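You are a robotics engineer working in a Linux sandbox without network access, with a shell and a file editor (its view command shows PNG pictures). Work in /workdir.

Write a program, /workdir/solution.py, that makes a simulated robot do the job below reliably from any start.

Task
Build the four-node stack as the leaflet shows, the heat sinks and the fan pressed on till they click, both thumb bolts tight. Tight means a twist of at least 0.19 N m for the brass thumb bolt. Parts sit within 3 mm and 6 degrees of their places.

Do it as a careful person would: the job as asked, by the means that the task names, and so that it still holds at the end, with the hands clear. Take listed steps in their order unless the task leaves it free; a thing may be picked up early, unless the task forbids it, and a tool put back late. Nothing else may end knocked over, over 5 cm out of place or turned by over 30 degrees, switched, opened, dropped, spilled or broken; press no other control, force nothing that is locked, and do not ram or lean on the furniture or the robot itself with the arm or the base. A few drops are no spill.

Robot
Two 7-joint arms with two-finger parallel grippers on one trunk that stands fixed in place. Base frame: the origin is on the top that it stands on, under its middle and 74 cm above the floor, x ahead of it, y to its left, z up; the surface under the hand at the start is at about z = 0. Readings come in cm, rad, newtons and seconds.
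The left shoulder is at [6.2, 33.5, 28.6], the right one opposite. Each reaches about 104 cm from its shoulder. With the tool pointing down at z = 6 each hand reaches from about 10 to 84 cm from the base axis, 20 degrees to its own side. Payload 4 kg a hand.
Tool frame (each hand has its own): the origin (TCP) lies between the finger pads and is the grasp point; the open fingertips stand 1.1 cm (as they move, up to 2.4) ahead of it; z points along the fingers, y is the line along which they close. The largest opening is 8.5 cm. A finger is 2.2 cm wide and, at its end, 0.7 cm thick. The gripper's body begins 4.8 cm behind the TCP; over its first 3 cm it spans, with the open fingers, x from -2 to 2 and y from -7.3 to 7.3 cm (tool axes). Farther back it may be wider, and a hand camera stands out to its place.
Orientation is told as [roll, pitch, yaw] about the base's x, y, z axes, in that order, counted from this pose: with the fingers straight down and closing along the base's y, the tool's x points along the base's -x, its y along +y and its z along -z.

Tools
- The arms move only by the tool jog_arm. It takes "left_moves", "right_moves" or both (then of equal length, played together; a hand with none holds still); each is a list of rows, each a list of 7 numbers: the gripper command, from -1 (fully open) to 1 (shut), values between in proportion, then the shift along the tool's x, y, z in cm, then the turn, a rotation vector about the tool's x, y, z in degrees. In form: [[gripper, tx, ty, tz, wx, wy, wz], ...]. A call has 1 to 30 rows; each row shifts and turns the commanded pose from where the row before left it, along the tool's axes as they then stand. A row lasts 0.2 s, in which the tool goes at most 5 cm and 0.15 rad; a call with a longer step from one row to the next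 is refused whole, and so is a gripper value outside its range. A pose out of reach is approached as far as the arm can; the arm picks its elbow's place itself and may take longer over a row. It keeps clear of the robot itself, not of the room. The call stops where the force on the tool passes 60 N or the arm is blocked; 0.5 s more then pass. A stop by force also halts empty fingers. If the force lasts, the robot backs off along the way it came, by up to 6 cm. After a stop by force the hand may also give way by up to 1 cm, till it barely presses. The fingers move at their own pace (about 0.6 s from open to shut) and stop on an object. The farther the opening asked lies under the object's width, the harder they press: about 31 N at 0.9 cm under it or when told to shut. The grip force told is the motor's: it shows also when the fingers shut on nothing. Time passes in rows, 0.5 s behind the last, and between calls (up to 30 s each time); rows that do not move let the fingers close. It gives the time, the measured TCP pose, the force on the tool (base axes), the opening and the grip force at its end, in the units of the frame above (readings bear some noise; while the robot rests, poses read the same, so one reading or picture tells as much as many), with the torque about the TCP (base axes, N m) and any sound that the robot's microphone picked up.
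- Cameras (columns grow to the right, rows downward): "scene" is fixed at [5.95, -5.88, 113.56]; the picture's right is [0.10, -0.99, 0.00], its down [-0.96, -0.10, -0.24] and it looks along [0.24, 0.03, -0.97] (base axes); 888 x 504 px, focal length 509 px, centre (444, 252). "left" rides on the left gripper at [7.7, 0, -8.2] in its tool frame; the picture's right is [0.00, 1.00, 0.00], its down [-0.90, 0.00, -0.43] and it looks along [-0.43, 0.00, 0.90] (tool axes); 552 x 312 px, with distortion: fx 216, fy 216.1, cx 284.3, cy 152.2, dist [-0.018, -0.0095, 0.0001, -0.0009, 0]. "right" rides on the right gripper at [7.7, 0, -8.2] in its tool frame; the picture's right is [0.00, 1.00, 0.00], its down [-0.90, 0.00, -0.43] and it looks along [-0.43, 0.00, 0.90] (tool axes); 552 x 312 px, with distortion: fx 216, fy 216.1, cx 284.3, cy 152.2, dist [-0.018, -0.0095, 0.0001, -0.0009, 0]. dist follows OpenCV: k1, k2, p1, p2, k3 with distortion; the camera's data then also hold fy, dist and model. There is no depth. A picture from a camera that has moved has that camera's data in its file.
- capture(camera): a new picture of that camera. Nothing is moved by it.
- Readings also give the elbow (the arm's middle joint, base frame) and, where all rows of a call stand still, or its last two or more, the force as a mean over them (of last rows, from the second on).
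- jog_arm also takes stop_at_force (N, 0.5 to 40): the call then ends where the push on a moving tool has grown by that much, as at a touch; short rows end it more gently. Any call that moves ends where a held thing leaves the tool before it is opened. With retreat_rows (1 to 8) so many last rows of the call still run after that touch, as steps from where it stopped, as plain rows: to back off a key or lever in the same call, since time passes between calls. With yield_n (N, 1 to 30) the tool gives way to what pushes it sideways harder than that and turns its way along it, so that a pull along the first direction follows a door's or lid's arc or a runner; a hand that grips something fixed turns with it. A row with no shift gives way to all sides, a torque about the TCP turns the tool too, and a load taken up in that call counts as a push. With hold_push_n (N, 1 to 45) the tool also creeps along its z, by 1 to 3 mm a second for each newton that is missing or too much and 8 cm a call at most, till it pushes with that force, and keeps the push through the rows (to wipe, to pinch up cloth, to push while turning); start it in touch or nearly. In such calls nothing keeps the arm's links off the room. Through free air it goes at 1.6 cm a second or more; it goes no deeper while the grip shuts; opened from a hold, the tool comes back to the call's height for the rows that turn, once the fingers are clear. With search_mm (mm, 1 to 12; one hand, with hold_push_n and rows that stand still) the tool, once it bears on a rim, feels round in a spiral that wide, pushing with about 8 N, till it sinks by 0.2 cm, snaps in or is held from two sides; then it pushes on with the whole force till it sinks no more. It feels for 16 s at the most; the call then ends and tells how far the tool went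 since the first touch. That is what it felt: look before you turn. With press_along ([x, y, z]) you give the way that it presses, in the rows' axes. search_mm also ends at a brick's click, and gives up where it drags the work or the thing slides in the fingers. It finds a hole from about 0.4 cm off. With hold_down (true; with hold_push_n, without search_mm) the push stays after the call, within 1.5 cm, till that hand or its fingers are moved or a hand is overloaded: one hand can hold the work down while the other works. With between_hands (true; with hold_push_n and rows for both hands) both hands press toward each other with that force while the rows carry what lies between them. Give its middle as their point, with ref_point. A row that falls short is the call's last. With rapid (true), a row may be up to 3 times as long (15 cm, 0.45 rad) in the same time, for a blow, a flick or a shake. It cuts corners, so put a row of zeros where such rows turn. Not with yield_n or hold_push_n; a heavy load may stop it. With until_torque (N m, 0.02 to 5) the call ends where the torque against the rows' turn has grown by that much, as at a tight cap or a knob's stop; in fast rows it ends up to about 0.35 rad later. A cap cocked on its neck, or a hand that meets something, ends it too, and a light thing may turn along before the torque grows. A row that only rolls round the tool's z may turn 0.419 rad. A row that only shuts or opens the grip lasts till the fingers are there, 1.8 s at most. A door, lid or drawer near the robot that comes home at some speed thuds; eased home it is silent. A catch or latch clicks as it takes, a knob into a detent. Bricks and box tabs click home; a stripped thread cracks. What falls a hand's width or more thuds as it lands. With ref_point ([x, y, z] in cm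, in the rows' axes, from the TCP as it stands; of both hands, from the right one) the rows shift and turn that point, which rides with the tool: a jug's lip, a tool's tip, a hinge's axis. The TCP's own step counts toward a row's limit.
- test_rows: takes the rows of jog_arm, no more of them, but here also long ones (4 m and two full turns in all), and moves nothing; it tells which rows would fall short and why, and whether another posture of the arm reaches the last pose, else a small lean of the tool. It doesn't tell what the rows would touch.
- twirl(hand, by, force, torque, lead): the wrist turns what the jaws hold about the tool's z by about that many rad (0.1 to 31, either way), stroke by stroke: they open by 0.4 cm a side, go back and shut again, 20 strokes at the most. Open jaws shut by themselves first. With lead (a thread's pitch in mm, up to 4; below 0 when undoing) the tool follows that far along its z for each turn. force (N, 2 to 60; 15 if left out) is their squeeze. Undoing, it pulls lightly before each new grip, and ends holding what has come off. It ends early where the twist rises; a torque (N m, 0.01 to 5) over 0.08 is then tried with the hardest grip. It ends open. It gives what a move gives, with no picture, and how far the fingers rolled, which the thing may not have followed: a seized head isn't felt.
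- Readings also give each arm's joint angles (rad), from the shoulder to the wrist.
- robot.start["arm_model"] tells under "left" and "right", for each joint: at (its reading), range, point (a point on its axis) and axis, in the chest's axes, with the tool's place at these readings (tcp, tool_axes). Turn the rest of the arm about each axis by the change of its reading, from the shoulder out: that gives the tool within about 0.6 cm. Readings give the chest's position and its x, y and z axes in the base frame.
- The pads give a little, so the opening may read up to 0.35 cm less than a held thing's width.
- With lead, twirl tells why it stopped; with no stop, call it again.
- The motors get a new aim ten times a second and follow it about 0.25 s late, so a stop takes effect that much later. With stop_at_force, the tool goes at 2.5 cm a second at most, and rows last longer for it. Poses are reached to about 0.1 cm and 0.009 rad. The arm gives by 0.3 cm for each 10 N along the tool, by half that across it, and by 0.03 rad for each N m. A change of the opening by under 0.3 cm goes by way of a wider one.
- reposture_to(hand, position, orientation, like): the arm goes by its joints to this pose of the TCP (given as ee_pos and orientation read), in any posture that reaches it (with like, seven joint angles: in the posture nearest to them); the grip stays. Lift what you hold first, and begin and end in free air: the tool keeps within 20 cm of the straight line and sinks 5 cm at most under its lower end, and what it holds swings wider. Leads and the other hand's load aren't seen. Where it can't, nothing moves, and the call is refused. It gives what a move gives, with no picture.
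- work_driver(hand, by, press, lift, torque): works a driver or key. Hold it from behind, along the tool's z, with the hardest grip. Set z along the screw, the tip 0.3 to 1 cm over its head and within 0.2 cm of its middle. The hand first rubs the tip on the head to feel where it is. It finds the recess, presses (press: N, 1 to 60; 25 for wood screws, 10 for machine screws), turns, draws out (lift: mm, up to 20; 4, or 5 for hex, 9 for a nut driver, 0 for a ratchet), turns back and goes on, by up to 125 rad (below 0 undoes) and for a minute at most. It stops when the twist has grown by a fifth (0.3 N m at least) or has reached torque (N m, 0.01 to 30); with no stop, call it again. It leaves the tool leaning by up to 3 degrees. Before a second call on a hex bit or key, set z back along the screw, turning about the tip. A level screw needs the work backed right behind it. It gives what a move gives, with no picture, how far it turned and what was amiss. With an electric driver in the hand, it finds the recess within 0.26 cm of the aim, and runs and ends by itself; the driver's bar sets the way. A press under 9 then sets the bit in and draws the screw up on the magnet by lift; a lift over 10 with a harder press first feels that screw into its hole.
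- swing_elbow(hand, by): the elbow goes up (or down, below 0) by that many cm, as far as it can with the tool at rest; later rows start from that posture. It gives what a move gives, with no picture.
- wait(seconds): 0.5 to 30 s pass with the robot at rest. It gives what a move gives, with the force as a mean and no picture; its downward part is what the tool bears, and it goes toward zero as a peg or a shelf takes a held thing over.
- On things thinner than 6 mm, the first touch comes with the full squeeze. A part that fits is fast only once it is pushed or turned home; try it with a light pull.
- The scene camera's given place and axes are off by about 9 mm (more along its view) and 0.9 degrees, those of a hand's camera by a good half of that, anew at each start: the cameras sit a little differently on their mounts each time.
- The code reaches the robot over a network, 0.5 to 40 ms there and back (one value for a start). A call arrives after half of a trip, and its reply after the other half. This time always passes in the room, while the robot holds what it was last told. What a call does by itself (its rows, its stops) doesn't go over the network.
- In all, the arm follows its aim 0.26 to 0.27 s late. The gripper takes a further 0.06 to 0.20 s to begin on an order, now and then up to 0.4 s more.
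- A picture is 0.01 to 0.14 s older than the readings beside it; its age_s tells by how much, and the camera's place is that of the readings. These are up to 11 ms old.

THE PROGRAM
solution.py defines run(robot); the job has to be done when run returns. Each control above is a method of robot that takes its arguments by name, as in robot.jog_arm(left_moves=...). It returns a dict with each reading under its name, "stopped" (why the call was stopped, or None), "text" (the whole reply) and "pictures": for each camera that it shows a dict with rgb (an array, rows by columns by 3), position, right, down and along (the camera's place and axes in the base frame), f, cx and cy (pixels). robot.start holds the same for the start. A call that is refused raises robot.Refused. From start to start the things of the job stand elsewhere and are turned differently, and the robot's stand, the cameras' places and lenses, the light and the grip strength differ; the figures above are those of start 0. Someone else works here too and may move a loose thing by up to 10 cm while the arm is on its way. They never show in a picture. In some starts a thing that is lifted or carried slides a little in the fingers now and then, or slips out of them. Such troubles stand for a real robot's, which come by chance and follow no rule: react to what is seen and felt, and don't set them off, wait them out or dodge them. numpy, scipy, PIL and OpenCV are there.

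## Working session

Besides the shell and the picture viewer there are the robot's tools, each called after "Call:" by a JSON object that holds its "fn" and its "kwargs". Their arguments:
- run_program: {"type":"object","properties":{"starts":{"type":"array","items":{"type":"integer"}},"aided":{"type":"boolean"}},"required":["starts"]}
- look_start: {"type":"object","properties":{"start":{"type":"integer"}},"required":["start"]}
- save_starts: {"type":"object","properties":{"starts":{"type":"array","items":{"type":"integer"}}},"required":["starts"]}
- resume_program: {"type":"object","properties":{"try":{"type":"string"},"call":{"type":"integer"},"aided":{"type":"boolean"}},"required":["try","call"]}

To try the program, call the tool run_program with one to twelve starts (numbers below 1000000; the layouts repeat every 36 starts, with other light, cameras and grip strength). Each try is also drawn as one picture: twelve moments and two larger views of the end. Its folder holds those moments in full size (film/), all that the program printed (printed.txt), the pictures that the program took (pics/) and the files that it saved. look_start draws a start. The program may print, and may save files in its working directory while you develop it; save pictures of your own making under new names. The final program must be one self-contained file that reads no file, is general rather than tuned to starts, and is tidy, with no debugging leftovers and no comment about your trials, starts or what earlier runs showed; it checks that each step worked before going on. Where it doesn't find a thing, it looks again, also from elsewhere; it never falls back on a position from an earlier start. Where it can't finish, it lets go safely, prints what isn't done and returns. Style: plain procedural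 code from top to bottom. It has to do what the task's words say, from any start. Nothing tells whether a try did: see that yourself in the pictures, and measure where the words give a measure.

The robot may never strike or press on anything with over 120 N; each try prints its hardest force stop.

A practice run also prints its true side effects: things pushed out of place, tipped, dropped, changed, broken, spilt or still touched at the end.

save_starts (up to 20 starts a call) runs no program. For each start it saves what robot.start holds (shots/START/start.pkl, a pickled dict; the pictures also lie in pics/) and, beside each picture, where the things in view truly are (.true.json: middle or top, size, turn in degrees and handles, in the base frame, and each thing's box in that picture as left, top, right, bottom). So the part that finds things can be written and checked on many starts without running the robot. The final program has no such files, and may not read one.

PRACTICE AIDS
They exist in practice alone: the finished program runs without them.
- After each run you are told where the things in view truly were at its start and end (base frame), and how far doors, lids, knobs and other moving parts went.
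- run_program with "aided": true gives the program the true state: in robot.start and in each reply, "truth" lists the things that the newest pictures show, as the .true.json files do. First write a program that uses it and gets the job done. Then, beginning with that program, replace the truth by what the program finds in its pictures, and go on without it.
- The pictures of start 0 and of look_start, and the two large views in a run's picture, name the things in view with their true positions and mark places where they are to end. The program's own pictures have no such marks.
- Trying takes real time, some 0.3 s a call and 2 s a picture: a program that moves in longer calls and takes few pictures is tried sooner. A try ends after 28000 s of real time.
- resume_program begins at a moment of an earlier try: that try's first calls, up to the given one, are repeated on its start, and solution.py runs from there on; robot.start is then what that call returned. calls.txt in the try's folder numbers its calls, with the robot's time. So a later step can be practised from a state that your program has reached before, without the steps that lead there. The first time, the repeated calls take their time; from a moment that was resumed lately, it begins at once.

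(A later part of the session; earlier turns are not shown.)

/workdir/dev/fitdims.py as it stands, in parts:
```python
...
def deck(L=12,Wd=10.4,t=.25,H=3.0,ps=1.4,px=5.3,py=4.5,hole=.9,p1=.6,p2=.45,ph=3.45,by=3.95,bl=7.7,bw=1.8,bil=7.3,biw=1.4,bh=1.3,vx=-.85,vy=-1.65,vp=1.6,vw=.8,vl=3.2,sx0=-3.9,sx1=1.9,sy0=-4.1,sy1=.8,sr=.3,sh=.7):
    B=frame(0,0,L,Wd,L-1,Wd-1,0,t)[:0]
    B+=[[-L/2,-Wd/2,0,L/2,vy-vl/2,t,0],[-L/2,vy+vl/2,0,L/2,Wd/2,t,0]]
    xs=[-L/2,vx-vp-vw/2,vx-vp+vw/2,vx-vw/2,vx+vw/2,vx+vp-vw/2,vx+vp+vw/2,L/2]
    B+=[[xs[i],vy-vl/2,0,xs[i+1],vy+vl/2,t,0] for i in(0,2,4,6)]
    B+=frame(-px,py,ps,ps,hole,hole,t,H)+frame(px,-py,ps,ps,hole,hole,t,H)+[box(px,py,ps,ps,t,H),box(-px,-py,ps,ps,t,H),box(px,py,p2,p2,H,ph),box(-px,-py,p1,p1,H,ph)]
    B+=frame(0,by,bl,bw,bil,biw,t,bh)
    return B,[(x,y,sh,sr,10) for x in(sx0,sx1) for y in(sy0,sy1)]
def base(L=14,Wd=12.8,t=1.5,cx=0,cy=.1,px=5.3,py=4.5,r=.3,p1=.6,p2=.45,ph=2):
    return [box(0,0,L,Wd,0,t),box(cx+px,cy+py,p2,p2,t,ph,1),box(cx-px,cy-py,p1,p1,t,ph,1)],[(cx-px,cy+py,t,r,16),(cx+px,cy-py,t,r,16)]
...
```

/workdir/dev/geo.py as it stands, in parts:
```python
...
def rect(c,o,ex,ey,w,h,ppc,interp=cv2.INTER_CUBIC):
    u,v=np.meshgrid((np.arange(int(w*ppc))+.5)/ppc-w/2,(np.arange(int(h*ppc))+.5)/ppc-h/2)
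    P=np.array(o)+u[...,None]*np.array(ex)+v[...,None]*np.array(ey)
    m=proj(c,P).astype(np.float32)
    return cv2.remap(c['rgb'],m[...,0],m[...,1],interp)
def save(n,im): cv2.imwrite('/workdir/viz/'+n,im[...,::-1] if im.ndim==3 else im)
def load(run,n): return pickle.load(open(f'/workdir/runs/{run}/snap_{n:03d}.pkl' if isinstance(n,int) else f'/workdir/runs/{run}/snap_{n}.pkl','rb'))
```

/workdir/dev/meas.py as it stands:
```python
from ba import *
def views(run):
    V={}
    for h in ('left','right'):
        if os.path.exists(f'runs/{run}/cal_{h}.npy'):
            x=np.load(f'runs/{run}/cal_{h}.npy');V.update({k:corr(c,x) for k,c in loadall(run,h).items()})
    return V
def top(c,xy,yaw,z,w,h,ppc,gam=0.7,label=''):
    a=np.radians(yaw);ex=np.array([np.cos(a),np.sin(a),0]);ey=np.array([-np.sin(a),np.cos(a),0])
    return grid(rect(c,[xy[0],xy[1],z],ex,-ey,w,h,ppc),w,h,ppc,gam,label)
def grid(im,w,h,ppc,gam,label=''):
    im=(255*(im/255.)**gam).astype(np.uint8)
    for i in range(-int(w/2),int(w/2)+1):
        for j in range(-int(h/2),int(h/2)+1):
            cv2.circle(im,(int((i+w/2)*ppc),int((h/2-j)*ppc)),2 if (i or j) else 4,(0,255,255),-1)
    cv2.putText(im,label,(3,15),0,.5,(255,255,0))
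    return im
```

View /workdir/viz/a.jpg

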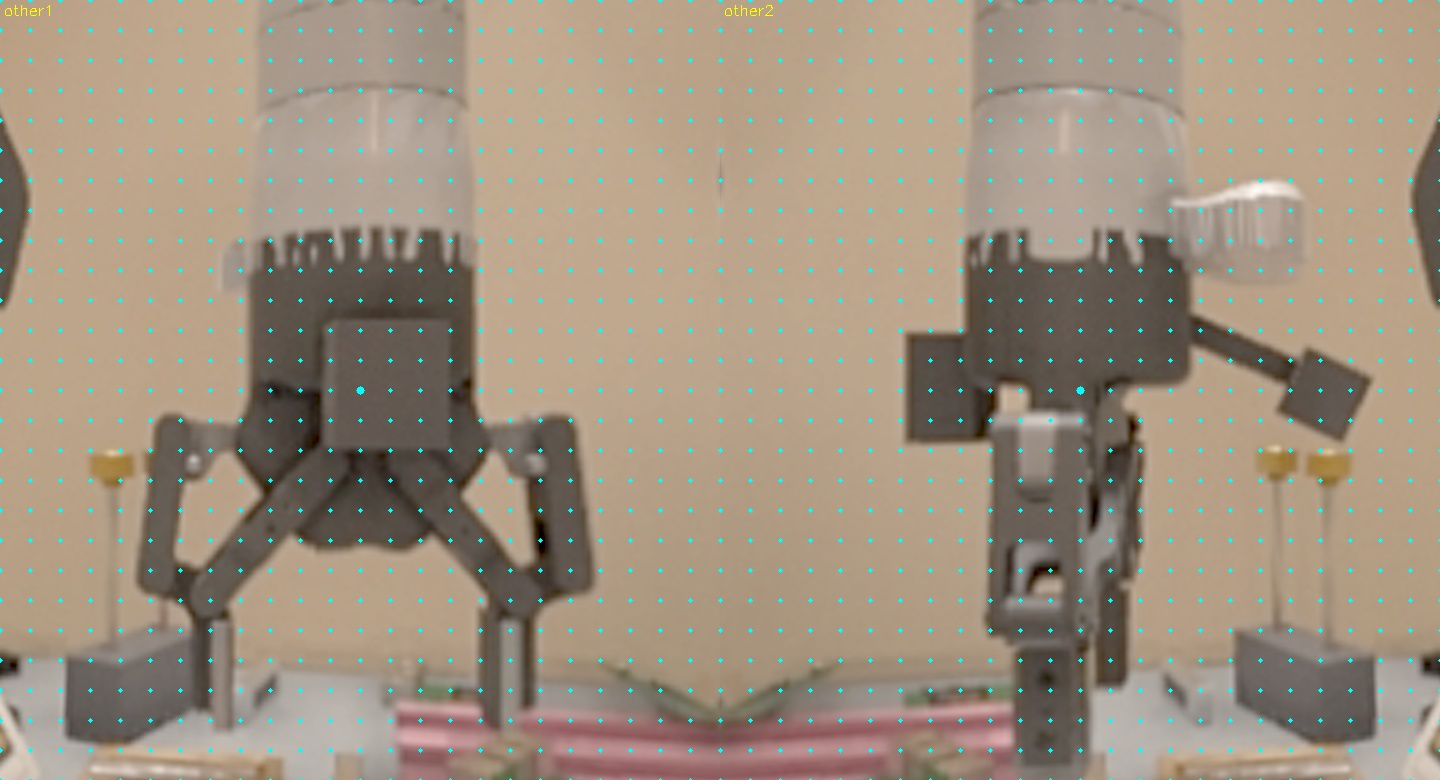

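View /workdir/viz/b.jpg

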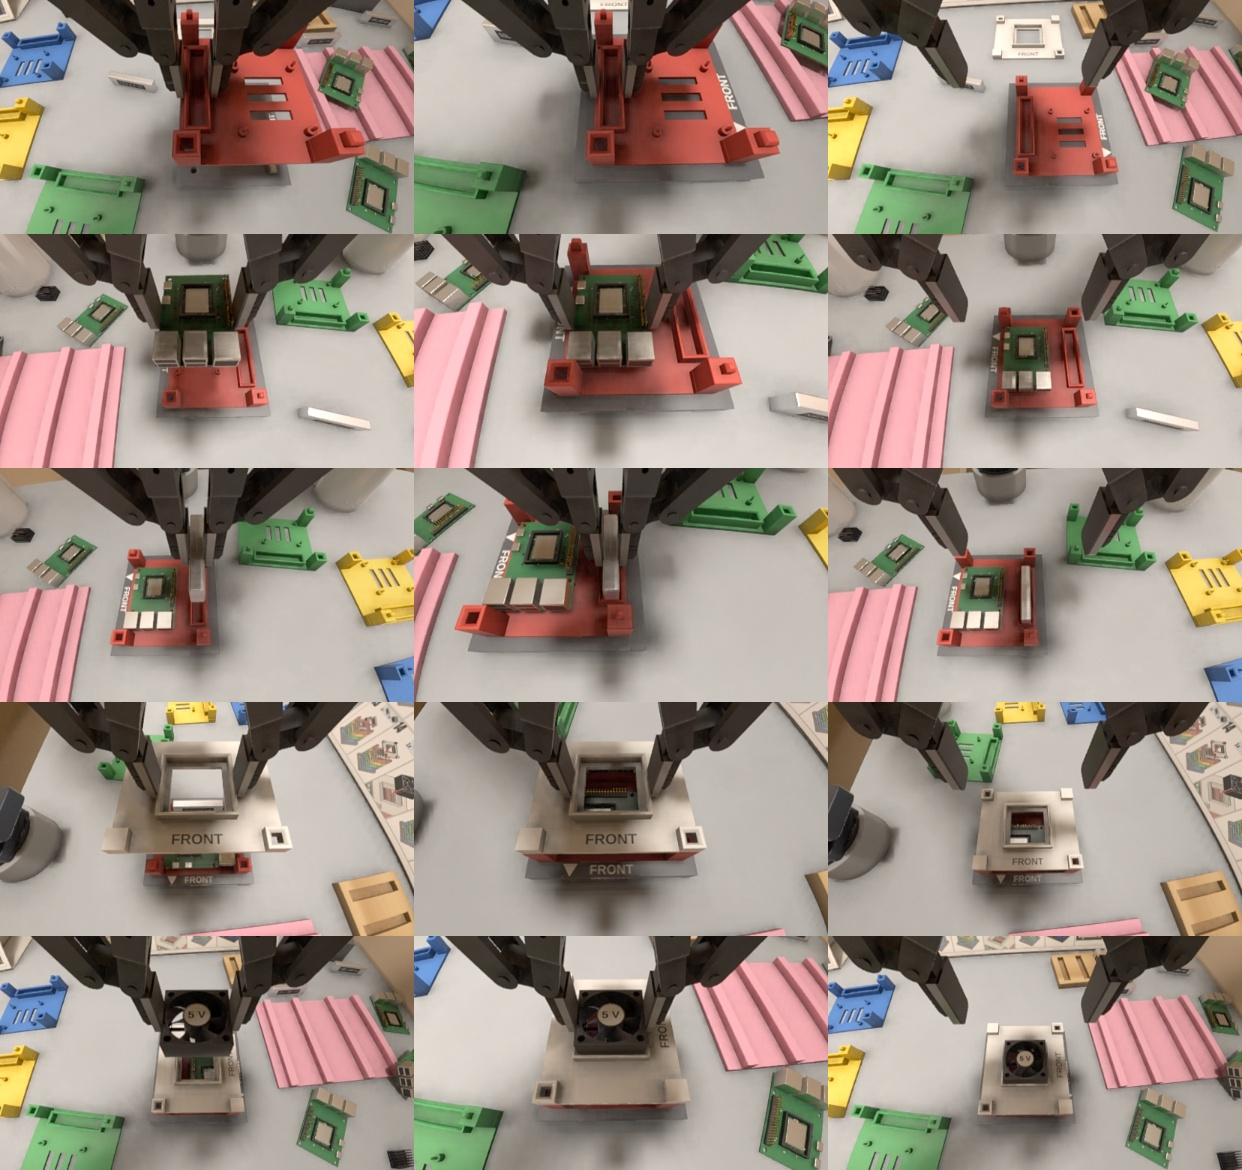

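```bash
cd /workdir
stat -c '%y %n' runs/007_start0/solution.py runs/007_start0/pics/000_left.png runs/007_start0/log.txt runs/007_start0/film.png
python3 -c "
import sys; sys.path.insert(0,'dev')
from geo import *
ims=[]
for s in (0,2,9,14,19,20,24,33):
    p=pickle.load(open(f'shots/{s}/start.pkl','rb'))['pictures']
    im=rect(p['right'],[40,-40,0],[0,-1,0],[-1,0,0],120,80,3.7)
    for x in (55,72): cv2.line(im,(0,int((80-x)*3.7)),(500,int((80-x)*3.7)),(0,255,255))
    ims.append(im)
save('a.jpg',np.vstack([np.hstack(ims[:4]),np.hstack(ims[4:])]))
"
```

```text
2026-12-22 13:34:44.276479983 +0000 runs/007_start0/solution.py
1970-01-01 00:00:00.000000000 +0000 runs/007_start0/pics/000_left.png
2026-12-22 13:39:13.306416058 +0000 runs/007_start0/log.txt
1970-01-01 00:00:00.000000000 +0000 runs/007_start0/film.png
```

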